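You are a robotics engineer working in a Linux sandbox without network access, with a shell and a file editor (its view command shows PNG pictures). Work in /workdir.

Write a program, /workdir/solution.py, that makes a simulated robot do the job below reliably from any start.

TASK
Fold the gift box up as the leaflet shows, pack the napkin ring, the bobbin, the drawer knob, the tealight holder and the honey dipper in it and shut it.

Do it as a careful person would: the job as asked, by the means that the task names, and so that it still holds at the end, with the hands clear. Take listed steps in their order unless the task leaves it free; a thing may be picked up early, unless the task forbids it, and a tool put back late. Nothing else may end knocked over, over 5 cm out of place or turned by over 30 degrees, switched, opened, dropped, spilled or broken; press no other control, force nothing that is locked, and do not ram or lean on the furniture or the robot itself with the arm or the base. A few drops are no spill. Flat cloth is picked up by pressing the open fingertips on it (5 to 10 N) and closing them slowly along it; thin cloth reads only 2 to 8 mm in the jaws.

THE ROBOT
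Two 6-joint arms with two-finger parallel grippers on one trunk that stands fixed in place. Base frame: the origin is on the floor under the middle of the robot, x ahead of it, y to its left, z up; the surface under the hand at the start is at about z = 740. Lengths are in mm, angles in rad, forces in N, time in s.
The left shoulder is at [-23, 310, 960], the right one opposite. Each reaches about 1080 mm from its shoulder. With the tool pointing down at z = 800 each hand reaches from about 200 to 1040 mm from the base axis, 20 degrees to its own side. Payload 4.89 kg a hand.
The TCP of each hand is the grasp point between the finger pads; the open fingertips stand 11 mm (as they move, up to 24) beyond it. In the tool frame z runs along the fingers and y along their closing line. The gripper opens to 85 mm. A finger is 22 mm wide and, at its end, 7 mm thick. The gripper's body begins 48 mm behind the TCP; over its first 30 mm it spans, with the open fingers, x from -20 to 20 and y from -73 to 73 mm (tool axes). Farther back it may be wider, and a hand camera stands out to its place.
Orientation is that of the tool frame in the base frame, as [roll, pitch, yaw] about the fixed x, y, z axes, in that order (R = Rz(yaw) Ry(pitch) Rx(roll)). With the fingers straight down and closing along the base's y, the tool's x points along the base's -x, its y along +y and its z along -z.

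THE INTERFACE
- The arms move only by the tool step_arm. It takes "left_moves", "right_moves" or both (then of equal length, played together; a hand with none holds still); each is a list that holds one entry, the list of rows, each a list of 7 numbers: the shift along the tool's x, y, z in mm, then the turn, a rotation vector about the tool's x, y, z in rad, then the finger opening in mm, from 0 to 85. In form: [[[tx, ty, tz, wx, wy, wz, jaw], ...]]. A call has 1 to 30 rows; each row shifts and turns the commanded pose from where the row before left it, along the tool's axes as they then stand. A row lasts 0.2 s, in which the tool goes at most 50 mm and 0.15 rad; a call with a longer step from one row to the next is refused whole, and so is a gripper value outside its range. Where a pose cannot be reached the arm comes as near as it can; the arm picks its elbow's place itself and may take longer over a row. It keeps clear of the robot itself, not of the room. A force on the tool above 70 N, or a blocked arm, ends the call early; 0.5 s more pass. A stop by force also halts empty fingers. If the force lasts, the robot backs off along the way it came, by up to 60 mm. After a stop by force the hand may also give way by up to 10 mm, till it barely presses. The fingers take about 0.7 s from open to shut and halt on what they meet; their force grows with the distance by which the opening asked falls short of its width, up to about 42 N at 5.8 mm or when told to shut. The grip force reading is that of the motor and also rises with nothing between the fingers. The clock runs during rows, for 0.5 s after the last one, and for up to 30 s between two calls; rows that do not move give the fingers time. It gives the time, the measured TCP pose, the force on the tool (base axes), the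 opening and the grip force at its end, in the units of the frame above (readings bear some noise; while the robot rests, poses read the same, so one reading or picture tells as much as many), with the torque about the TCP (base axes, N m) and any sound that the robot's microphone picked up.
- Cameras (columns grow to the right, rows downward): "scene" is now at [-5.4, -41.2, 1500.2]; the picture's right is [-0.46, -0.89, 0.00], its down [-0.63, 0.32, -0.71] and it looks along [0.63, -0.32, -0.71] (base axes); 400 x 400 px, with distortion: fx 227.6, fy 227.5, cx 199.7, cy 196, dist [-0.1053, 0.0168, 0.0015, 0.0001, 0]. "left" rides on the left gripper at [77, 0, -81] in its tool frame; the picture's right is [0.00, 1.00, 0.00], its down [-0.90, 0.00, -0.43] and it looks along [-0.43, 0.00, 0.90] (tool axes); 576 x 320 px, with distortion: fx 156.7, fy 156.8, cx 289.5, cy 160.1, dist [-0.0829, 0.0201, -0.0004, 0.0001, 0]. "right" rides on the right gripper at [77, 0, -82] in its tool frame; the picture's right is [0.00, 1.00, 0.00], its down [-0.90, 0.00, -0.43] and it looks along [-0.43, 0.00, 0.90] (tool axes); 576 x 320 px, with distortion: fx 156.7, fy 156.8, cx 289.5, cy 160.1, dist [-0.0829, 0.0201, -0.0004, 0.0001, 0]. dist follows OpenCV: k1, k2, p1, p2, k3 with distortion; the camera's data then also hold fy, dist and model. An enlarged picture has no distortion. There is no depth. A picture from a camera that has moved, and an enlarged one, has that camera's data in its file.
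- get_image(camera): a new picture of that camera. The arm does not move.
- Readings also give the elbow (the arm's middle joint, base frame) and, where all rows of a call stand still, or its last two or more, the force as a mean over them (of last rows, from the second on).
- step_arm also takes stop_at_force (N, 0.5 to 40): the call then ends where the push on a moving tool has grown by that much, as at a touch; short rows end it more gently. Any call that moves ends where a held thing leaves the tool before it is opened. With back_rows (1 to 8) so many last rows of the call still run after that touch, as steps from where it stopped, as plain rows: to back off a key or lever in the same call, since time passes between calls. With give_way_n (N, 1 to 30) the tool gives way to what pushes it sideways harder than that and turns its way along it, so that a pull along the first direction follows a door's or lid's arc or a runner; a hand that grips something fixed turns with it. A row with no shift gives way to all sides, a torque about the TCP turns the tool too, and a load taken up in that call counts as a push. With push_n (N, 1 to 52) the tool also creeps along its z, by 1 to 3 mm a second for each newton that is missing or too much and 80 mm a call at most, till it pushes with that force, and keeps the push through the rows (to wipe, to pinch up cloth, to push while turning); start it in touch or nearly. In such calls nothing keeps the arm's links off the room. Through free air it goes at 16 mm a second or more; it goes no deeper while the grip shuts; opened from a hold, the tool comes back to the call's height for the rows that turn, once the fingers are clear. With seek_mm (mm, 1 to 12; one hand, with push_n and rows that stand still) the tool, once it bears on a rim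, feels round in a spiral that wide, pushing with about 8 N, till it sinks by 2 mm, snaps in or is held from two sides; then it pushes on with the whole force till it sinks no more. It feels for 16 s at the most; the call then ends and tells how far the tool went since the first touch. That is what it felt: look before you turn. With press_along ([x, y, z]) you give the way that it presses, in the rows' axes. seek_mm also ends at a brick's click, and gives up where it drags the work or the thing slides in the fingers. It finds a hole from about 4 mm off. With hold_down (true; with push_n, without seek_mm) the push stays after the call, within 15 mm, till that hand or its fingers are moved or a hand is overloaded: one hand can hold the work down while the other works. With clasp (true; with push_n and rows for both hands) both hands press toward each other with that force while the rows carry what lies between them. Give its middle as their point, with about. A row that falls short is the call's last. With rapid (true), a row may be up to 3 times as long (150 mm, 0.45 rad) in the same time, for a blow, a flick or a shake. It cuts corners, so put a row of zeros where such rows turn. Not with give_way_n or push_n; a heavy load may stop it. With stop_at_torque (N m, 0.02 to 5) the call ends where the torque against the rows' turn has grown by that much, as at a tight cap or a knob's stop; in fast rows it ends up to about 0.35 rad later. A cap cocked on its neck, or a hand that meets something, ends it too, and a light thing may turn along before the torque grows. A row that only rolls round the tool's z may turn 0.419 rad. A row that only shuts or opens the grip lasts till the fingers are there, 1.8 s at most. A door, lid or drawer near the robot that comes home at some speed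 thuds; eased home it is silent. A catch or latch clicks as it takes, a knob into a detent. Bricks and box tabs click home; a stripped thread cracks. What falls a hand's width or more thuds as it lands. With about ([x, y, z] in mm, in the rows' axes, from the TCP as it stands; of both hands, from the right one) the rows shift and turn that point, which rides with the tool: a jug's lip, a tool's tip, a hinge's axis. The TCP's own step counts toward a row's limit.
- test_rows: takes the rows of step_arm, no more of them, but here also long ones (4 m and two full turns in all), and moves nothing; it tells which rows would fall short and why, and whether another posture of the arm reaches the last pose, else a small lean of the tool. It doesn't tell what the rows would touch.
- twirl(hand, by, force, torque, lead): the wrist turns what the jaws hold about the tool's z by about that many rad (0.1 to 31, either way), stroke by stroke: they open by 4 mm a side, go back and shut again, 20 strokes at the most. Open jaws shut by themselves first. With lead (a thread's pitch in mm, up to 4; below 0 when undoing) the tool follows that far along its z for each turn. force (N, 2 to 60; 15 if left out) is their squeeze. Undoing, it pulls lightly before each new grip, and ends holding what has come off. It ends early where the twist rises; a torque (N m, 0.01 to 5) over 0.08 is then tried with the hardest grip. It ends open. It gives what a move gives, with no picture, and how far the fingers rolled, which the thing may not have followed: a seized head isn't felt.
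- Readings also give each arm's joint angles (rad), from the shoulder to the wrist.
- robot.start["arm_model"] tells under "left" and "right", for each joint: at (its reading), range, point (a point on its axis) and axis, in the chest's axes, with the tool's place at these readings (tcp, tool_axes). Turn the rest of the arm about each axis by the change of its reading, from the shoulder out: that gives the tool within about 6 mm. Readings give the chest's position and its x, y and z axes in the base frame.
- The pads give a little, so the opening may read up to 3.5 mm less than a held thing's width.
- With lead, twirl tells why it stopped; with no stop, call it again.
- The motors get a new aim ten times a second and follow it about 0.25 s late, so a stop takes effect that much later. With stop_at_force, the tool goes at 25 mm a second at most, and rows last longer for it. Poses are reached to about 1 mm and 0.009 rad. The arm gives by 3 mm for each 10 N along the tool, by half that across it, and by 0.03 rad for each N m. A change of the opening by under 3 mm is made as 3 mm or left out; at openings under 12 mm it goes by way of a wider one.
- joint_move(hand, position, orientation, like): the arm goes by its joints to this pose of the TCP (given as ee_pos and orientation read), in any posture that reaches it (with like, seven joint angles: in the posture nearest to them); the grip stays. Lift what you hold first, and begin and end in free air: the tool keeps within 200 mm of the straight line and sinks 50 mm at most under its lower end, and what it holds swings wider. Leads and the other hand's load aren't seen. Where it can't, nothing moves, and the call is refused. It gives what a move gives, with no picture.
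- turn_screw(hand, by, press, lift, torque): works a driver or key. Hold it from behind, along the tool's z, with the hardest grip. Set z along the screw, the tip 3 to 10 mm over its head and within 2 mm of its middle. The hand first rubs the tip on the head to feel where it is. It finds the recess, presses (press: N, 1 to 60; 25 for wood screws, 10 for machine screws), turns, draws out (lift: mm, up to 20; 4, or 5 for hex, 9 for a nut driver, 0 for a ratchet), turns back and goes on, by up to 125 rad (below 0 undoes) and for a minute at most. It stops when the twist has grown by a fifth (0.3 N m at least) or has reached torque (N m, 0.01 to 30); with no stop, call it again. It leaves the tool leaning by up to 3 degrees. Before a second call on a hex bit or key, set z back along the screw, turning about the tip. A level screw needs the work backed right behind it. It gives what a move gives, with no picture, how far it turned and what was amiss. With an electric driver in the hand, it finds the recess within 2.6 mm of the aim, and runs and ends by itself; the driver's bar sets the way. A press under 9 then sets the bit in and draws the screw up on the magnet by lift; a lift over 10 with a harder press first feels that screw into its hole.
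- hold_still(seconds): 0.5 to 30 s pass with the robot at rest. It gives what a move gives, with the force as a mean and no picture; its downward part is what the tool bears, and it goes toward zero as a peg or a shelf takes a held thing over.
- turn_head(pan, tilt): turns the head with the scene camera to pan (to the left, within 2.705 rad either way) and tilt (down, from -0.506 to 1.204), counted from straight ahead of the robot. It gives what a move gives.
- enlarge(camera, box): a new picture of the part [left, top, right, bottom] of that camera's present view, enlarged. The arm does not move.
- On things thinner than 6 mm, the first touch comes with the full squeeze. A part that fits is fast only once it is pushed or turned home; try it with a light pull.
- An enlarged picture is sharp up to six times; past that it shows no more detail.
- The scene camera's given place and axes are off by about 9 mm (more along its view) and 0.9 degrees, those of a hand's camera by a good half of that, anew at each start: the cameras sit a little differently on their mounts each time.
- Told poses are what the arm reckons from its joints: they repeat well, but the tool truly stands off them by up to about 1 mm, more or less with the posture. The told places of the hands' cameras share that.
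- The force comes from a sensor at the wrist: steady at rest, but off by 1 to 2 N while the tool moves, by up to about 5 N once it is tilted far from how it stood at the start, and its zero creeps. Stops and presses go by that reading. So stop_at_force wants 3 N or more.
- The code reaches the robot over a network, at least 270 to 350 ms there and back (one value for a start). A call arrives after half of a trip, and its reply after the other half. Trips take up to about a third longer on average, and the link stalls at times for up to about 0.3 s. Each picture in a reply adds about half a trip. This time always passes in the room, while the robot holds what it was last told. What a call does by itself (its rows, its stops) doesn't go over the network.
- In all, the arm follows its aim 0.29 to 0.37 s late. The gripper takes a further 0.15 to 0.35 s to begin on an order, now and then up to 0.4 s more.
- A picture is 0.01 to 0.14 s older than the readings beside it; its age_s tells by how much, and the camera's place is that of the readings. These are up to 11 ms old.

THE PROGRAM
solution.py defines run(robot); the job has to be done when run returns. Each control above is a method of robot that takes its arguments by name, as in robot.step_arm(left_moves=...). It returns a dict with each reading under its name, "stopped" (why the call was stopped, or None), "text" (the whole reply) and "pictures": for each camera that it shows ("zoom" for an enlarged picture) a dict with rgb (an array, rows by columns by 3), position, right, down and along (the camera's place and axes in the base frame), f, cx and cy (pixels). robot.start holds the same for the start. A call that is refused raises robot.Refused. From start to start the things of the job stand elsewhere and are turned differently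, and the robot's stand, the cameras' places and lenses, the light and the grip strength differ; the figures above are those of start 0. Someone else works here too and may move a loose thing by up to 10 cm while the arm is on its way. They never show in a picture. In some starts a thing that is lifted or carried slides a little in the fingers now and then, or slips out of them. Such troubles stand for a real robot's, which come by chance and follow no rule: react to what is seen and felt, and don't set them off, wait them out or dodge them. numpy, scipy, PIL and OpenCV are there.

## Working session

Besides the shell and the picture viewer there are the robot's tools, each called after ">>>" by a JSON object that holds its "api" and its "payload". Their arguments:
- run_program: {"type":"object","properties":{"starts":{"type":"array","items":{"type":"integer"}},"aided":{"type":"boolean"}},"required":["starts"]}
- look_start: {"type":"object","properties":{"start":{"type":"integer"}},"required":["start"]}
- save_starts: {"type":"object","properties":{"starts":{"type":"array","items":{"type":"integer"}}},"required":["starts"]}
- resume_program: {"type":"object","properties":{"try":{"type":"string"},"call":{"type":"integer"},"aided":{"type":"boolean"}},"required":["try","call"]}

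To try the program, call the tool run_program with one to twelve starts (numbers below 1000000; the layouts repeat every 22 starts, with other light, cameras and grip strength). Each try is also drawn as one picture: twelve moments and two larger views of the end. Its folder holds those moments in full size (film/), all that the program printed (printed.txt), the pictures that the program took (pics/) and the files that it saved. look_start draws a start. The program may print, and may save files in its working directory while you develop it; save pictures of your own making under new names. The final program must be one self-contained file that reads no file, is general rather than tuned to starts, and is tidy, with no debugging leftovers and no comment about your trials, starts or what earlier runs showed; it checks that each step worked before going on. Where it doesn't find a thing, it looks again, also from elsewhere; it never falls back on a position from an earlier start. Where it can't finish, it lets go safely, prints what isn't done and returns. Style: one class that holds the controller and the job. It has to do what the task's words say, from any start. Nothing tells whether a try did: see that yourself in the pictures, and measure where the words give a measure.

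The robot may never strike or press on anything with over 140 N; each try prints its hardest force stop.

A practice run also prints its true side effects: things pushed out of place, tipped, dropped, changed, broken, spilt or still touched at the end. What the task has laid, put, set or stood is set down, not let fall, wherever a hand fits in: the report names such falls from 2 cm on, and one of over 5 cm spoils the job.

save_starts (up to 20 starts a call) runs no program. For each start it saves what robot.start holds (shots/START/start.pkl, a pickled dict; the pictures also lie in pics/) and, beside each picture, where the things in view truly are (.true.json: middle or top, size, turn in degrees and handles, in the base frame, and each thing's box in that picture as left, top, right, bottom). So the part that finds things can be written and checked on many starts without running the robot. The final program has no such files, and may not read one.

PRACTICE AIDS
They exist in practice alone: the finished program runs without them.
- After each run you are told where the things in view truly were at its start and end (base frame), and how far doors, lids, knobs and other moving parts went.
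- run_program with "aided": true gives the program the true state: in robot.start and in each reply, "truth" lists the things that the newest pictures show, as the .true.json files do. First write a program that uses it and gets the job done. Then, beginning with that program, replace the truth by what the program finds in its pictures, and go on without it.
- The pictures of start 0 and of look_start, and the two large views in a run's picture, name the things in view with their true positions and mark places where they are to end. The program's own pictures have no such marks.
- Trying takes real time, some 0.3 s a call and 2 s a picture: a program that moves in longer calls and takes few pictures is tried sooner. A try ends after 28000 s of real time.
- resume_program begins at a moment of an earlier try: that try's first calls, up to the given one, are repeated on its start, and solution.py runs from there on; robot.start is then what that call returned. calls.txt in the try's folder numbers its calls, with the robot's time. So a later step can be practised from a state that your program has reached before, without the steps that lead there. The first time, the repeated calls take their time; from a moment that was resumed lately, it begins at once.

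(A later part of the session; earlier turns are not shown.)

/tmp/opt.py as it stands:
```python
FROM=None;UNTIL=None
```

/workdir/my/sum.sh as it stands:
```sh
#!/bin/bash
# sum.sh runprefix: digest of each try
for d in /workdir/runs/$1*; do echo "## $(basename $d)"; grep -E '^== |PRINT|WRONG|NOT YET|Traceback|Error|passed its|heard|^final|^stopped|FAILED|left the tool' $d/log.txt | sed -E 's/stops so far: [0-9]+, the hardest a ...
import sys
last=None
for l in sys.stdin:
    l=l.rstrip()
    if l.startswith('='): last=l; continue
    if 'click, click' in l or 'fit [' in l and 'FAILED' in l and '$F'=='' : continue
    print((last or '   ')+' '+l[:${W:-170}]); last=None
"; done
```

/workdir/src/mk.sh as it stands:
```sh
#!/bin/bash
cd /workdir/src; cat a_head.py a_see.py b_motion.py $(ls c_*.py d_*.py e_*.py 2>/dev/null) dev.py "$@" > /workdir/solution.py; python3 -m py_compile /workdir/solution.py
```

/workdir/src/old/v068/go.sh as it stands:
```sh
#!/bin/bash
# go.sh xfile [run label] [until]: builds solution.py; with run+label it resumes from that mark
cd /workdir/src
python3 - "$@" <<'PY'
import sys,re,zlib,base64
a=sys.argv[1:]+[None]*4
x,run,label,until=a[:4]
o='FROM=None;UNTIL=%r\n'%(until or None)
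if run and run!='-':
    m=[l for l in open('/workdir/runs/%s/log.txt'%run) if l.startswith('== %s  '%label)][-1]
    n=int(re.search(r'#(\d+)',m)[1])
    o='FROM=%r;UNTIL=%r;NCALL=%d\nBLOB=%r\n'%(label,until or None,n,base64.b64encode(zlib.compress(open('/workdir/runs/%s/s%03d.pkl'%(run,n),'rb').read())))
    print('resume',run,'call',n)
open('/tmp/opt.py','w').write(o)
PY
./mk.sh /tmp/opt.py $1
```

View /workdir/my/a.png

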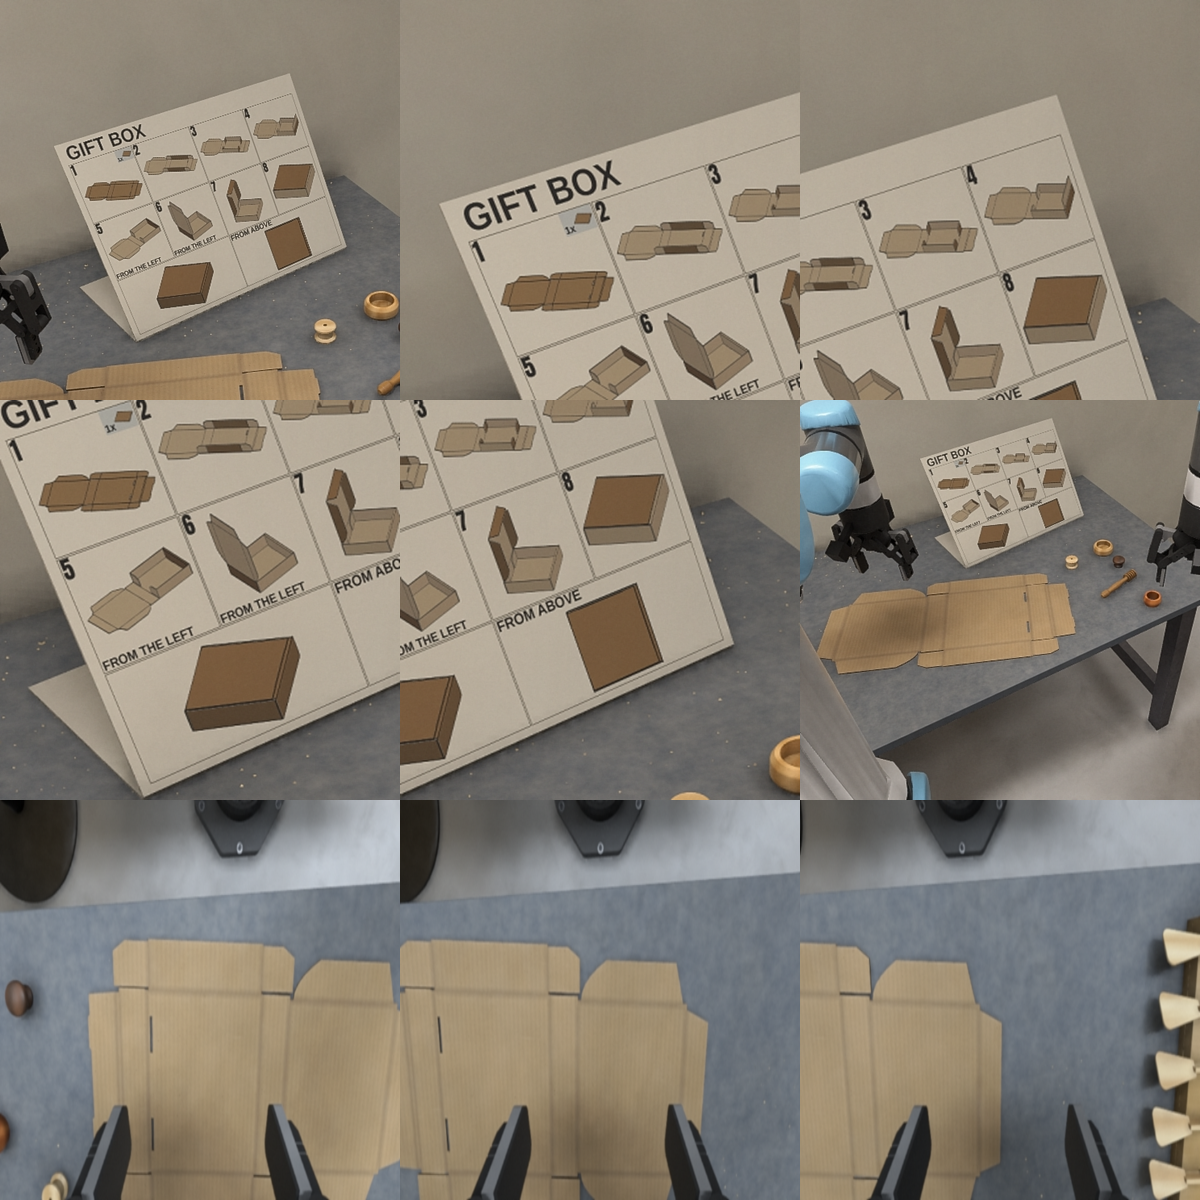

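>>> {"api": "run_program", "payload": {"starts": [1,2,8,12,10,4], "aided": true}}

```text
start 1: the program ran to its end; ended at 863 s after 338 calls; force stops 0; side effects: none; picture: runs/074_start1/film.png
truly, at the start (base frame, mm): gift box middle [645.0, 525.0, 742.0], turned 90.0 degrees; napkin ring middle [965.0, 378.0, 751.0], turned -121.0 degrees; gift box inside top [643.0, 525.0, 743.0], turned 90.0 degrees; bobbin middle [815.0, 161.0, 752.0], turned 18.0 degrees; drawer knob middle [1050.0, 190.0, 752.0], turned 20.0 degrees; tealight holder middle [887.0, 342.0, 751.0], turned -85.0 degrees; honey dipper middle [896.0, 135.0, 751.0], turned 70.0 degrees; gift box back wall middle [519.0, 526.0, 742.0], turned to -0.1 degrees (shut 90.0, open 0.0); gift box right back ear middle [520.0, 647.0, 742.0], turned to -0.0 degrees (shut 90.0, open 0.0); gift box lid middle [398.0, 527.0, 741.0], turned to 0.1 degrees (shut 90.0, open 0.0); gift box right lid wing middle [396.0, 638.0, 741.0], turned to 0.0 degrees (shut 90.0, open 0.0); gift box left back ear middle [519.0, 406.0, 742.0], turned to -0.0 degrees (shut 90.0, open 0.0); gift box right side middle [645.0, 646.0, 742.0], turned to -0.0 degrees (shut 90.0, open 0.0); gift box left lid wing middle [395.0, 416.0, 741.0], turned to 0.0 degrees (shut 90.0, open 0.0); gift box left side middle [644.0, 405.0, 742.0], turned to -0.0 degrees (shut 90.0, open 0.0); gift box lid flap middle [282.0, 527.0, 741.0], turned to -0.0 degrees (shut 90.0, open 0.0)
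truly, at the end (base frame, mm): gift box middle [684.0, 335.0, 742.0], turned 46.0 degrees; napkin ring middle [990.0, 454.0, 751.0], turned -121.0 degrees; gift box inside top [683.0, 336.0, 743.0], turned 46.0 degrees; bobbin middle [963.0, 309.0, 752.0], turned 63.0 degrees; drawer knob middle [1050.0, 190.0, 752.0], turned 20.0 degrees; tealight holder middle [611.0, 745.0, 751.0], turned -43.0 degrees; honey dipper middle [896.0, 135.0, 751.0], turned 70.0 degrees; gift box lid flap middle [423.0, 586.0, 742.0], turned to 0.0 degrees (shut 90.0, open 0.0); gift box lid middle [507.0, 506.0, 741.0], turned to 0.0 degrees (shut 90.0, open 0.0); gift box left lid wing middle [427.0, 428.0, 742.0], turned to 0.0 degrees (shut 90.0, open 0.0); gift box right lid wing middle [581.0, 588.0, 742.0], turned to 0.1 degrees (shut 90.0, open 0.0)
truly, parts that move: gift box back wall turns from 90 (shut) to 0 (open) degrees: -0.1 at the start, -0.1 to 1.9 on the way, -0 at the end; gift box right back ear turns from 90 (shut) to 0 (open) degrees: -0 at the start, -78.9 to 158.6 on the way, 81.3 at the end; gift box lid turns from 90 (shut) to 0 (open) degrees: 0.1 at the start, -0.7 to 0.1 on the way, 0 at the end; gift box right lid wing turns from 90 (shut) to 0 (open) degrees: 0 at the start, 0 to 0.1 on the way, 0.1 at the end; gift box left back ear turns from 90 (shut) to 0 (open) degrees: -0 at the start, -76.7 to 172 on the way, 89 at the end; gift box right side turns from 90 (shut) to 0 (open) degrees: -0 at the start, -0 to 161.1 on the way, 90.4 at the end; gift box left lid wing turns from 90 (shut) to 0 (open) degrees: 0 at the start, 0 to 0 on the way, 0 at the end; gift box left side turns from 90 (shut) to 0 (open) degrees: -0 at the start, -0 to 160.3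 on the way, 90.3 at the end
Trying again: the box is not where it was.
Trying again: the box is not where it was.
Not done: front wall; right lid wing; lid flap; left lid wing; back wall; honey dipper; tealight holder; napkin ring; bobbin; drawer knob; shut

start 2: the program ran to its end; ended at 782 s after 300 calls; force stops 0; side effects: none; picture: runs/074_start2/film.png
truly, at the start (base frame, mm): gift box middle [690.0, 434.0, 742.0], turned 58.0 degrees; napkin ring middle [879.0, 126.0, 751.0], turned 33.0 degrees; gift box inside top [688.0, 435.0, 743.0], turned 58.0 degrees; bobbin middle [808.0, 172.0, 752.0], turned -179.0 degrees; tealight holder middle [985.0, 297.0, 751.0], turned -122.0 degrees; honey dipper middle [987.0, 150.0, 751.0], turned -140.0 degrees; gift box lid middle [480.0, 563.0, 741.0], turned to 0.1 degrees (shut 90.0, open 0.0); gift box back wall middle [582.0, 500.0, 742.0], turned to -0.1 degrees (shut 90.0, open 0.0); gift box left lid wing middle [419.0, 470.0, 741.0], turned to 0.0 degrees (shut 90.0, open 0.0); gift box left back ear middle [520.0, 397.0, 742.0], turned to -0.0 degrees (shut 90.0, open 0.0); gift box right lid wing middle [535.0, 659.0, 741.0], turned to 0.0 degrees (shut 90.0, open 0.0); gift box lid flap middle [381.0, 624.0, 741.0], turned to -0.0 degrees (shut 90.0, open 0.0); gift box right back ear middle [646.0, 602.0, 742.0], turned to -0.0 degrees (shut 90.0, open 0.0); gift box left side middle [626.0, 331.0, 742.0], turned to -0.0 degrees (shut 90.0, open 0.0); gift box right side middle [753.0, 537.0, 742.0], turned to -0.0 degrees (shut 90.0, open 0.0); gift box left front ear middle [735.0, 264.0, 742.0], turned to -0.0 degrees (shut 90.0, open 0.0)
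truly, at the end (base frame, mm): gift box middle [606.0, 277.0, 741.0], turned 45.0 degrees; gift box inside top [605.0, 278.0, 743.0], turned 45.0 degrees; bobbin middle [620.0, 225.0, 755.0], turned 136.0 degrees; tealight holder middle [569.0, 255.0, 754.0], turned 149.0 degrees; gift box right back ear middle [585.0, 395.0, 765.0], turned to 89.4 degrees (shut 90.0, open 0.0); gift box back wall middle [533.0, 349.0, 766.0], turned to 87.5 degrees (shut 90.0, open 0.0)
truly, parts that move: gift box lid turns from 90 (shut) to 0 (open) degrees: 0.1 at the start, -0.6 to 93.5 on the way, 93.5 at the end; gift box back wall turns from 90 (shut) to 0 (open) degrees: -0.1 at the start, -0.1 to 90.5 on the way, 87.5 at the end; gift box left lid wing turns from 90 (shut) to 0 (open) degrees: 0 at the start, 0 to 172 on the way, 96 at the end; gift box left back ear turns from 90 (shut) to 0 (open) degrees: -0 at the start, -77.2 to 157.6 on the way, 89.4 at the end; gift box right lid wing turns from 90 (shut) to 0 (open) degrees: 0 at the start, 0 to 172 on the way, 96.9 at the end; gift box lid flap turns from 90 (shut) to 0 (open) degrees: -0 at the start, -0 to 132.2 on the way, 86.2 at the end; gift box right back ear turns from 90 (shut) to 0 (open) degrees: -0 at the start, -78.9 to 159.9 on the way, 89.4 at the end; gift box left side turns from 90 (shut) to 0 (open) degrees: -0 at the start, -0 to 160.4 on the way, 90.1 at the end
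The box is folded, packed and shut.

start 8: the program ran to its end; ended at 911 s after 423 calls; force stops 0; side effects: none; picture: runs/074_start8/film.png
truly, at the start (base frame, mm): gift box middle [687.0, 411.0, 741.0], turned 38.0 degrees; napkin ring middle [1005.0, 265.0, 751.0], turned -43.0 degrees; gift box inside top [686.0, 412.0, 743.0], turned 38.0 degrees; bobbin middle [922.0, 261.0, 752.0], turned -74.0 degrees; drawer knob middle [920.0, 74.0, 752.0], turned -161.0 degrees; tealight holder middle [815.0, 15.0, 751.0], turned -86.0 degrees; honey dipper middle [1084.0, 185.0, 751.0], turned 48.0 degrees; gift box left back ear middle [515.0, 437.0, 741.0], turned to 0.0 degrees (shut 90.0, open 0.0); gift box left side middle [591.0, 337.0, 741.0], turned to 0.0 degrees (shut 90.0, open 0.0); gift box left lid wing middle [447.0, 541.0, 741.0], turned to 0.0 degrees (shut 90.0, open 0.0); gift box back wall middle [610.0, 510.0, 741.0], turned to -0.0 degrees (shut 90.0, open 0.0); gift box left front ear middle [669.0, 236.0, 741.0], turned to -0.0 degrees (shut 90.0, open 0.0); gift box lid middle [537.0, 606.0, 741.0], turned to 0.0 degrees (shut 90.0, open 0.0); gift box front wall middle [764.0, 311.0, 741.0], turned to -0.0 degrees (shut 90.0, open 0.0); gift box right back ear middle [706.0, 583.0, 741.0], turned to 0.0 degrees (shut 90.0, open 0.0); gift box wall top middle [780.0, 289.0, 741.0], turned to 0.0 degrees (shut 90.0, open 0.0)
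truly, at the end (base frame, mm): gift box middle [591.0, 274.0, 741.0], turned 47.0 degrees; napkin ring middle [1005.0, 265.0, 751.0], turned -43.0 degrees; gift box inside top [589.0, 275.0, 743.0], turned 47.0 degrees; bobbin middle [922.0, 261.0, 752.0], turned -74.0 degrees; drawer knob middle [920.0, 74.0, 752.0], turned -161.0 degrees; tealight holder middle [815.0, 15.0, 751.0], turned -86.0 degrees; honey dipper middle [1085.0, 185.0, 751.0], turned 50.0 degrees; gift box lid flap middle [373.0, 480.0, 893.0], turned to 66.9 degrees (shut 90.0, open 0.0); gift box right lid wing middle [496.0, 487.0, 839.0], turned to 96.9 degrees (shut 90.0, open 0.0); gift box lid middle [429.0, 427.0, 821.0], turned to -0.9 degrees (shut 90.0, open 0.0); gift box left lid wing middle [372.0, 356.0, 839.0], turned to 94.6 degrees (shut 90.0, open 0.0); gift box right back ear middle [565.0, 395.0, 766.0], turned to 83.9 degrees (shut 90.0, open 0.0); gift box back wall middle [502.0, 358.0, 755.0], turned to 34.1 degrees (shut 90.0, open 0.0)
truly, parts that move: gift box left back ear turns from 90 (shut) to 0 (open) degrees: 0 at the start, -74.5 to 161.6 on the way, 86.8 at the end; gift box left side turns from 90 (shut) to 0 (open) degrees: 0 at the start, 0 to 159.6 on the way, 90.5 at the end; gift box left lid wing turns from 90 (shut) to 0 (open) degrees: 0 at the start, 0 to 170.3 on the way, 94.6 at the end; gift box back wall turns from 90 (shut) to 0 (open) degrees: -0 at the start, -0.1 to 34.1 on the way, 34.1 at the end; gift box left front ear turns from 90 (shut) to 0 (open) degrees: -0 at the start, -74.5 to 144 on the way, 89.6 at the end; gift box lid turns from 90 (shut) to 0 (open) degrees: 0 at the start, -0.9 to 10.5 on the way, -0.9 at the end;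 gift box front wall turns from 90 (shut) to 0 (open) degrees: -0 at the start, -0 to 92.8 on the way, 89.4 at the end; gift box right back ear turns from 90 (shut) to 0 (open) degrees: 0 at the start, -78.7 to 158.2 on the way, 83.9 at the end
Trying again: the box is not where it was.
Trying again: the honey dipper could not be taken up.
Trying again: the honey dipper could not be taken up.
Trying again: the honey dipper could not be taken up.
Trying again: the honey dipper could not be taken up.
Trying again: the honey dipper could not be taken up.
Trying again: the honey dipper could not be taken up.
Trying again: the honey dipper could not be taken up.
Not done: honey dipper; tealight holder; napkin ring; bobbin; drawer knob; shut

start 12: the program ran to its end; ended at 841 s after 327 calls; force stops 0; side effects: none; picture: runs/074_start12/film.png
truly, at the start (base frame, mm): gift box middle [692.0, 354.0, 741.0], turned 82.0 degrees; napkin ring middle [913.0, 176.0, 751.0], turned -137.0 degrees; gift box inside top [691.0, 354.0, 743.0], turned 82.0 degrees; bobbin middle [1064.0, 129.0, 752.0], turned 169.0 degrees; drawer knob middle [1000.0, 214.0, 752.0], turned -65.0 degrees; tealight holder middle [770.0, 136.0, 751.0], turned -68.0 degrees; honey dipper middle [847.0, 30.0, 751.0], turned 84.0 degrees; gift box back wall middle [568.0, 371.0, 741.0], turned to -0.0 degrees (shut 90.0, open 0.0); gift box lid middle [448.0, 388.0, 741.0], turned to 0.0 degrees (shut 90.0, open 0.0); gift box left back ear middle [552.0, 252.0, 741.0], turned to 0.0 degrees (shut 90.0, open 0.0); gift box left lid wing middle [430.0, 279.0, 741.0], turned to 0.0 degrees (shut 90.0, open 0.0); gift box right back ear middle [585.0, 491.0, 741.0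], turned to 0.0 degrees (shut 90.0, open 0.0); gift box right lid wing middle [460.0, 498.0, 741.0], turned to 0.0 degrees (shut 90.0, open 0.0); gift box lid flap middle [334.0, 404.0, 741.0], turned to 0.0 degrees (shut 90.0, open 0.0); gift box left side middle [676.0, 235.0, 741.0], turned to 0.0 degrees (shut 90.0, open 0.0); gift box right side middle [709.0, 474.0, 741.0], turned to 0.0 degrees (shut 90.0, open 0.0)
truly, at the end (base frame, mm): gift box middle [625.0, 254.0, 741.0], turned 45.0 degrees; napkin ring middle [649.0, 290.0, 754.0], turned -167.0 degrees; gift box inside top [624.0, 255.0, 743.0], turned 45.0 degrees; bobbin middle [636.0, 204.0, 755.0], turned 129.0 degrees; drawer knob middle [683.0, 247.0, 755.0], turned -65.0 degrees; honey dipper middle [590.0, 280.0, 753.0], turned 48.0 degrees
truly, parts that move: gift box back wall turns from 90 (shut) to 0 (open) degrees: -0 at the start, -0.1 to 83.5 on the way, 78.8 at the end; gift box lid turns from 90 (shut) to 0 (open) degrees: 0 at the start, -2.9 to 96.5 on the way, 92.5 at the end; gift box left back ear turns from 90 (shut) to 0 (open) degrees: 0 at the start, -76.1 to 172 on the way, 172 at the end; gift box left lid wing turns from 90 (shut) to 0 (open) degrees: 0 at the start, 0 to 172 on the way, 108.2 at the end; gift box right back ear turns from 90 (shut) to 0 (open) degrees: 0 at the start, -78.9 to 172 on the way, 172 at the end; gift box right lid wing turns from 90 (shut) to 0 (open) degrees: 0 at the start, 0 to 172 on the way, 108.2 at the end; gift box lid flap turns from 90 (shut) to 0 (open) degrees: 0 at the start, 0 to 132.3 on the way, 80.7 at the end; gift box left side turns from 90 (shut) to 0 (open) degrees: 0 at the start, 0 to 160 on the way, 89.3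 at the end
Trying again: the box is not where it was.
Trying again: the box is not where it was.
The box is folded, packed and shut.

start 10: the program ran to its end; ended at 945 s after 340 calls; force stops 0; side effects: none; picture: runs/074_start10/film.png
truly, at the start (base frame, mm): gift box middle [576.0, 468.0, 742.0], turned 68.0 degrees; napkin ring middle [876.0, 293.0, 751.0], turned 143.0 degrees; gift box inside top [575.0, 468.0, 743.0], turned 68.0 degrees; bobbin middle [999.0, 379.0, 752.0], turned 4.0 degrees; drawer knob middle [972.0, 251.0, 752.0], turned -117.0 degrees; tealight holder middle [923.0, 178.0, 751.0], turned -179.0 degrees; honey dipper middle [822.0, 80.0, 751.0], turned 81.0 degrees; gift box back wall middle [460.0, 515.0, 742.0], turned to -0.1 degrees (shut 90.0, open 0.0); gift box left back ear middle [415.0, 404.0, 742.0], turned to -0.0 degrees (shut 90.0, open 0.0); gift box left side middle [531.0, 356.0, 742.0], turned to -0.0 degrees (shut 90.0, open 0.0); gift box right back ear middle [506.0, 627.0, 742.0], turned to -0.0 degrees (shut 90.0, open 0.0); gift box right side middle [622.0, 579.0, 742.0], turned to -0.0 degrees (shut 90.0, open 0.0); gift box lid middle [348.0, 561.0, 741.0], turned to 0.1 degrees (shut 90.0, open 0.0); gift box front wall middle [693.0, 420.0, 742.0], turned to -0.0 degrees (shut 90.0, open 0.0); gift box left lid wing middle [303.0, 459.0, 741.0], turned to 0.0 degrees (shut 90.0, open 0.0); gift box left front ear middle [649.0, 308.0, 742.0], turned to -0.0 degrees (shut 90.0, open 0.0)
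truly, at the end (base frame, mm): gift box middle [646.0, 316.0, 742.0], turned 46.0 degrees; napkin ring middle [902.0, 93.0, 751.0], turned 143.0 degrees; gift box inside top [645.0, 317.0, 743.0], turned 46.0 degrees; bobbin middle [999.0, 379.0, 752.0], turned 4.0 degrees; drawer knob middle [972.0, 251.0, 752.0], turned -117.0 degrees; tealight holder middle [923.0, 178.0, 751.0], turned -179.0 degrees; honey dipper middle [993.0, 309.0, 751.0], turned -8.0 degrees; gift box lid flap middle [384.0, 565.0, 742.0], turned to 0.0 degrees (shut 90.0, open 0.0); gift box lid middle [468.0, 485.0, 741.0], turned to 0.0 degrees (shut 90.0, open 0.0); gift box right lid wing middle [542.0, 568.0, 742.0], turned to 0.0 degrees (shut 90.0, open 0.0); gift box left lid wing middle [389.0, 407.0, 742.0], turned to 0.0 degrees (shut 90.0, open 0.0); gift box right back ear middle [621.0, 435.0, 765.0], turned to 84.0 degrees (shut 90.0, open 0.0); gift box left back ear middle [526.0, 335.0, 765.0], turned to 84.3 degrees (shut 90.0, open 0.0); gift box back wall middle [555.0, 402.0, 741.0], turned to -0.0 degrees (shut 90.0, open 0.0)
truly, parts that move: gift box back wall turns from 90 (shut) to 0 (open) degrees: -0.1 at the start, -0.1 to 3.2 on the way, -0 at the end; gift box left back ear turns from 90 (shut) to 0 (open) degrees: -0 at the start, -77.1 to 157.1 on the way, 84.3 at the end; gift box left side turns from 90 (shut) to 0 (open) degrees: -0 at the start, -0 to 160.4 on the way, 91 at the end; gift box right back ear turns from 90 (shut) to 0 (open) degrees: -0 at the start, -78.9 to 161.4 on the way, 84 at the end; gift box right side turns from 90 (shut) to 0 (open) degrees: -0 at the start, -0 to 161 on the way, 91.1 at the end; gift box lid turns from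 90 (shut) to 0 (open) degrees: 0.1 at the start, -0.6 to 0.1 on the way, 0 at the end; gift box front wall turns from 90 (shut) to 0 (open) degrees: -0 at the start, -0 to 101.3 on the way, 57.2 at the end; gift box left lid wing turns from 90 (shut) to 0 (open) degrees: 0 at the start, 0 to 0 on the way, 0 at the end
Not done: front wall; right lid wing; lid flap; left lid wing; back wall; honey dipper; tealight holder; napkin ring; bobbin; drawer knob; shut

start 4: the program ran to its end; ended at 723 s after 284 calls; force stops 0; side effects: none; picture: runs/074_start4/film.png
truly, at the start (base frame, mm): gift box middle [618.0, -180.0, 741.0], turned 22.0 degrees; napkin ring middle [668.0, -522.0, 751.0], turned -101.0 degrees; gift box inside top [617.0, -178.0, 743.0], turned 22.0 degrees; bobbin middle [820.0, -599.0, 752.0], turned 119.0 degrees; drawer knob middle [853.0, -504.0, 752.0], turned -8.0 degrees; tealight holder middle [693.0, -419.0, 751.0], turned -27.0 degrees; honey dipper middle [586.0, -500.0, 751.0], turned 117.0 degrees; gift box left back ear middle [459.0, -108.0, 741.0], turned to 0.0 degrees (shut 90.0, open 0.0); gift box left lid wing middle [421.0, 10.0, 741.0], turned to 0.0 degrees (shut 90.0, open 0.0); gift box back wall middle [571.0, -63.0, 741.0], turned to -0.0 degrees (shut 90.0, open 0.0); gift box lid middle [526.0, 49.0, 741.0], turned to 0.0 degrees (shut 90.0, open 0.0); gift box left side middle [506.0, -225.0, 741.0], turned to 0.0 degrees (shut 90.0, open 0.0); gift box right back ear middle [683.0, -18.0, 741.0], turned to 0.0 degrees (shut 90.0, open 0.0); gift box right lid wing middle [627.0, 93.0, 741.0], turned to 0.0 degrees (shut 90.0, open 0.0); gift box lid flap middle [482.0, 156.0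, 741.0], turned to 0.0 degrees (shut 90.0, open 0.0); gift box right side middle [729.0, -135.0, 741.0], turned to 0.0 degrees (shut 90.0, open 0.0)
truly, at the end (base frame, mm): gift box middle [565.0, -154.0, 741.0], turned 3.0 degrees; napkin ring middle [606.0, -153.0, 754.0], turned -53.0 degrees; gift box inside top [565.0, -152.0, 743.0], turned 3.0 degrees; bobbin middle [565.0, -197.0, 755.0], turned 73.0 degrees; tealight holder middle [525.0, -158.0, 754.0], turned 21.0 degrees; honey dipper middle [565.0, -90.0, 754.0], turned -177.0 degrees; gift box right side middle [662.0, -149.0, 766.0], turned to 89.7 degrees (shut 90.0, open 0.0); gift box wall top middle [570.0, -252.0, 789.0], turned to 94.8 degrees (shut 90.0, open 0.0); gift box right front ear middle [637.0, -249.0, 766.0], turned to 89.6 degrees (shut 90.0, open 0.0); gift box inner wall middle [570.0, -248.0, 765.0], turned to 84.4 degrees (shut 90.0, open 0.0); gift box front wall middle [570.0, -256.0, 766.0], turned to 89.4 degrees (shut 90.0, open 0.0); gift box right back ear middle [630.0, -50.0, 766.0], turned to 84.8 degrees (shut 90.0, open 0.0); gift box left front ear middle [503.0, -255.0, 766.0], turned to 89.6 degrees (shut 90.0, open 0.0); gift box left side middle [469.0, -159.0, 766.0], turned to 89.8 degrees (shut 90.0, open 0.0); gift box back wall middle [559.0, -32.0, 755.0], turned to 33.0 degrees (shut 90.0, open 0.0); gift box left back ear middle [490.0, -57.0, 766.0], turned to 84.9 degrees (shut 90.0, open 0.0)
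truly, parts that move: gift box left back ear turns from 90 (shut) to 0 (open) degrees: 0 at the start, -77.7 to 161.9 on the way, 84.9 at the end; gift box left lid wing turns from 90 (shut) to 0 (open) degrees: 0 at the start, 0 to 172 on the way, 96.3 at the end; gift box back wall turns from 90 (shut) to 0 (open) degrees: -0 at the start, -0.1 to 33 on the way, 33 at the end; gift box lid turns from 90 (shut) to 0 (open) degrees: 0 at the start, -1 to 11 on the way, -1 at the end; gift box left side turns from 90 (shut) to 0 (open) degrees: 0 at the start, 0 to 160.5 on the way, 89.8 at the end; gift box right back ear turns from 90 (shut) to 0 (open) degrees: 0 at the start, -77.8 to 161.1 on the way, 84.8 at the end; gift box right lid wing turns from 90 (shut) to 0 (open) degrees: 0 at the start, 0 to 172 on the way, 97.1 at the end; gift box lid flap turns from 90 (shut) to 0 (open) degrees: 0 at the start, 0 to 128.7 on the way, 65.8 at the end
Trying again: the box is not where it was.
Trying again: the box is not where it was.
Trying again: the box is not where it was.
```

```bash
cd /workdir; W=150 my/sum.sh 074 | grep -v "honey dipper could" | cut -c1-190 | head -90; tail -12 runs/074_start4/log.txt | cut -c1-200
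```

```text
## 074_start1
=front wall#174 stopped #199 490.7 L [ 0.4 -75.3 80.8] F [-1 -1 5] j0 hold41 d[0.9 0.4] -0.4
    stopped #201 494.4 L [ 1.3 -76.5 80.1] F [-2 0 5] j0 hold41 d[0.8 0.2] -0.4 LFE=145 RFE=145
    stopped #203 498.0 L [ 1.8 -79.6 79.5] F [-2 0 5] j0 hold42 d[0.8 0.3] -0.4 LS=81 WT=60 IW=23
    stopped #205 502.0 L [ 1.3 -75.6 79.7] F [-1 0 5] j0 hold41 d[1. 0.5] -0.4
    NOT YET #223 555.1 L [ 45.3 -0.9 216.7] F [0 1 0] j85 d[-2.7 -3. ] -0.1 FW=57 WT=26 IW=72
=front wall#223 PRINT Trying again: the box is not where it was.
=front wall#235 NOT YET #256 643.8 L [ 45.9 -1.3 217. ] F [0 1 0] j85 d[-2.8 -2.7] -0.2 FW=57 WT=26 IW=72
=front wall#256 PRINT Trying again: the box is not where it was.
=front wall#268 NOT YET #289 731.0 L [ 46.8 -1.3 217.5] F [0 1 1] j85 d[-2.4 -3. ] -0.1 FW=57 WT=26 IW=72
=front wall#289  ! 754.0 stopped in row 14 (left hand): the held thing left the tool
    NOT YET #312 791.5 L [ 46.7 -0.6 216.7] F [1 1 0] j85 d[-2.9 -2.9] -0.2 FW=57 WT=26 IW=72
=front wall#312 NOT YET #335 857.5 L [ 44.2 -12. 216.5] F [0 1 1] j85 d[-2.2 -1.7] -0.2 FW=57 WT=26 IW=72
    PRINT Not done: front wall; right lid wing; lid flap; left lid wing; back wall; honey dipper; tealight holder; napkin ring; bobbin; drawer knob; shut
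=end#337 final #338 862.6 d[-2.4 -1.9] -0.2 RBE=81 LBE=89 RS=90 LS=90 FW=57 WT=26 IW=72 LFE=88 RFE=88
## 074_start10
=left front ear#116  WRONG {'left front ear': (92, 78.8)}
=front wall#149 stopped #165 441.8 L [ 0.2 -72.7 81.3] F [-1 -3 3] j0 hold42 d[-0.6 3.2] -0.3 WT=51
    stopped #167 445.6 L [ 0.5 -74. 80.2] F [-2 0 4] j0 hold42 d[-0.4 2.9] -0.4
    stopped #169 449.5 L [ 0.3 -76.8 79.2] F [-2 0 4] j0 hold41 d[-0.4 2.9] -0.4 LS=81 WT=63 IW=19 RFE=139
    stopped #171 453.5 L [ 1.1 -73.1 80.1] F [-1 -2 3] j0 hold41 d[-0.4 3. ] -0.4 LFE=136 RFE=135
    NOT YET #190 516.3 L [ 47.2 -1.5 216.2] F [ 0 0 -1] j85 d[-1.9 -1. ] -0.0 BW=0 RS=90 FW=57 WT=26 IW=73
=front wall#190 NOT YET #215 591.4 L [ 45.5 -2.4 216. ] F [0 0 0] j85 d[-2. -1.4] 0.1 FW=57 WT=26 IW=73
=front wall#215 NOT YET #239 659.1 L [ 45.7 -1.2 216.3] F [-1 0 0] j85 d[-2. -1.1] 0.0 FW=57 WT=26 IW=73
=front wall#239 NOT YET #264 732.0 L [ 45.7 -1.9 217.2] F [-1 1 0] j85 d[-2. -1.2] 0.0 FW=57 WT=27 IW=72
=front wall#264 NOT YET #288 801.4 L [ 46.3 -1.6 216.9] F [0 1 0] j85 d[-1.8 -0.9] -0.0 FW=57 WT=26 IW=72
=front wall#288  ! 833.4 stopped in row 5 (left hand): the held thing left the tool
    NOT YET #313 871.0 L [ 44.7 -13.1 219.3] F [-1 0 0] j85 d[-1.8 -0.4] 0.2 FW=57 WT=26 IW=72
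=front wall#313 NOT YET #337 939.1 L [ 45.5 -1.2 216.9] F [-1 0 0] j85 d[-1.8 -1.2] -0.1 FW=57 WT=26 IW=72
    PRINT Not done: front wall; right lid wing; lid flap; left lid wing; back wall; honey dipper; tealight holder; napkin ring; bobbin; drawer knob; shut
=end#339 final #340 944.5 d[-1.8 -1. ] 0.1 LBE=84 LS=91 RBE=84 RS=91 FW=57 LFE=88 WT=26 IW=72 RFE=88
## 074_start12
=lid flap#193 PRINT Trying again: the box is not where it was.
=shut#296 PRINT Trying again: the box is not where it was.
=shut#306  ! 824.2 stopped in row 11 (left hand): the held thing left the tool
    PRINT The box is folded, packed and shut.
=end#326 final #327 840.6 d[-0.9 -3.3] -0.2 BW=79 lid=92 LBE=172 LW=108 RBE=172 RW=108 flap=81 LS=89 RS=89 FW=89 WT=89 IW=90 LFE=90 RFE=90
## 074_start2
=shut#276  ! 761.2 stopped in row 5 (left hand): the held thing left the tool
    PRINT The box is folded, packed and shut.
=end#299 final #300 781.3 d[-0.9 -0.8] -0.4 lid=94 BW=88 LW=96 LBE=89 RW=97 flap=86 RBE=89 LS=90 RS=90 LFE=90 FW=89 WT=90 IW=90 RFE=90
## 074_start4
=right front ear#85  WRONG {'right front ear': (91, 73.8)}
=front wall#129 PRINT Trying again: the box is not where it was.
=right lid wing#165 PRINT Trying again: the box is not where it was.
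=lid flap#191 PRINT Trying again: the box is not where it was.
=drawer knob#284 Traceback (most recent call last):
    ValueError: setting an array element with a sequence. The requested array has an inhomogeneous shape after 2 dimensions. The detected shape was (15, 2
## 074_start8
=left lid wing#197 PRINT Trying again: the box is not where it was.
=honey dipper#248  ! 644.7 stopped in row 6 (left hand): the held thing left the tool
     ! 658.6 stopped in row 5 (left hand): the held thing left the tool
     ! 672.2 stopped in row 5 (left hand): the held thing left the tool
     ! 685.6 stopped in row 6 (left hand): the held thing left the tool
=honey dipper#329  ! 764.0 stopped in row 5 (left hand): the held thing left the tool
=honey dipper#359  ! 813.2 stopped in row 6 (left hand): the held thing left the tool
     ! 836.2 stopped in row 5 (left hand): the held thing left the tool
     ! 849.6 stopped in row 5 (left hand): the held thing left the tool
=honey dipper#398  ! 880.3 stopped in row 5 (left hand): the held thing left the tool
    PRINT Not done: honey dipper; tealight holder; napkin ring; bobbin; drawer knob; shut
=end#422 final #423 910.0 d[2. 1.] -0.1 LBE=87 LS=90 LW=95 BW=34 LFE=90 FW=89 RBE=84 WT=86 RS=89 RW=97 IW=93 RFE=90 flap=67
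                         ~~~~~~~~~~~~~^^^^^^^^^^^^^^^^^^^^^^^^^^^^^^^^^^^^^^^^^^^^^^^^^^^^^^^^^^^^^
  File "solution.py", line 700, in workable
    q, shapes, rooms = self.postures(hand, [pose for way in ways for pose in way], obstacles)
                       ~~~~~~~~~~~~~^^^^^^^^^^^^^^^^^^^^^^^^^^^^^^^^^^^^^^^^^^^^^^^^^^^^^^^^^
  File "solution.py", line 694, in postures
    shapes = arm_shape(hand, q, [pose[2] for pose in poses])[2]
             ~~~~~~~~~^^^^^^^^^^^^^^^^^^^^^^^^^^^^^^^^^^^^^^
  File "solution.py", line 276, in arm_shape
    return tcp, np.stack([x, y, z], -1), np.array(ends).transpose(2, 0, 1, 3)
                                         ~~~~~~~~^^^^^^
ValueError: setting an array element with a sequence. The requested array has an inhomogeneous shape after 2 dimensions. The detected shape was (15, 2) + inhomogeneous part.
```

```bash
cd /workdir; ls; ls src my; wc -l src/*.py; cat src/go.sh; cat my/lg.sh
```

```text
__pycache__
log.txt
my
pics
runs
shots
solution.py
src
start0
my:
072_start1.png
072_start3.png
L.pkl
S.pkl
a.png
avg.npy
b.png
coll.py
dry.py
dry2.py
ds.py
e1.py
e10.py
e11.py
e12.py
e13.py
e14.py
e2.py
e3.py
e4.py
e5.py
e6.py
e7.py
e8.py
e9.py
f1.txt
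f2.txt
feas.py
fitc.py
geom.py
hand0.png
hand1.png
hand2.png
hand3.png
j.py
lg.sh
lib.py
log.txt
map0.png
map1.png
maps.py
mk.sh
mont.py
p1.py
p2.py
p3.py
p4.py
p5.py
p6.py
p7.py
scene0.png
scene1.png
sh.sh
sheet.py
show.sh
sum.sh
t.py
t1.py
t10.py
t11.py
t2.py
t5.py
t6.py
t7.py
t8.py
t9.py
vv.py
z.py

src:
a_head.py
a_see.py
b_motion.py
c_eyes.py
c_fold.py
d_move.py
dev.py
e_job.py
ed.py
go.sh
mk.sh
mock.py
old
x25.py
x26.py
x27.py
   309 src/a_head.py
   247 src/a_see.py
   305 src/b_motion.py
   206 src/c_eyes.py
   261 src/c_fold.py
   282 src/d_move.py
    72 src/dev.py
    87 src/e_job.py
     4 src/ed.py
    28 src/mock.py
     6 src/x25.py
    25 src/x26.py
    17 src/x27.py
  1849 total
#!/bin/bash
# go.sh xfile [run,run.. label] [until]: builds solution.py; with runs+label it resumes from that mark
cd /workdir/src
python3 - "$@" <<'PY'
import sys,re,zlib,base64
a=sys.argv[1:]+[None]*4
x,runs,label,until=a[:4]
o='FROM=None;UNTIL=%r\n'%(until or None)
if runs and runs!='-':
    o='FROM=%r;UNTIL=%r;BLOBS=[]\n'%(label,until or None)
    for run in runs.split(','):
        m=[l for l in open('/workdir/runs/%s/log.txt'%run) if l.startswith('== %s  '%label)][-1]
        n=int(re.search(r'#(\d+)',m)[1]); t=int(re.search(r't=(\d+)',m)[1])
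        o+='BLOBS.append((%d,%d,%r))\n'%(t,n,base64.b64encode(zlib.compress(open('/workdir/runs/%s/s%03d.pkl'%(run,n),'rb').read())))
        print('resume',run,'call',n,'t',t)
open('/tmp/opt.py','w').write(o)
PY
./mk.sh /tmp/opt.py $1
#!/bin/bash
# lg.sh run from [to]: short log
sed -n "/^== $2/,/^== ${3:-NEVER}/p" /workdir/runs/$1/log.txt | sed -E 's/stops so far: [0-9]+, the hardest at [0-9]+ N//; s/ \(the readings are from.*//; s/ \[[0-9. ]+\] d\[/ d[/; s/  +/ /g; s/\[ /[/g' | grep -vE '^ *[~^]*$|^ ! [0-9.]+ *$' | grep -vE "${X:-NEVER}" | cut -c1-${W:-170}
```

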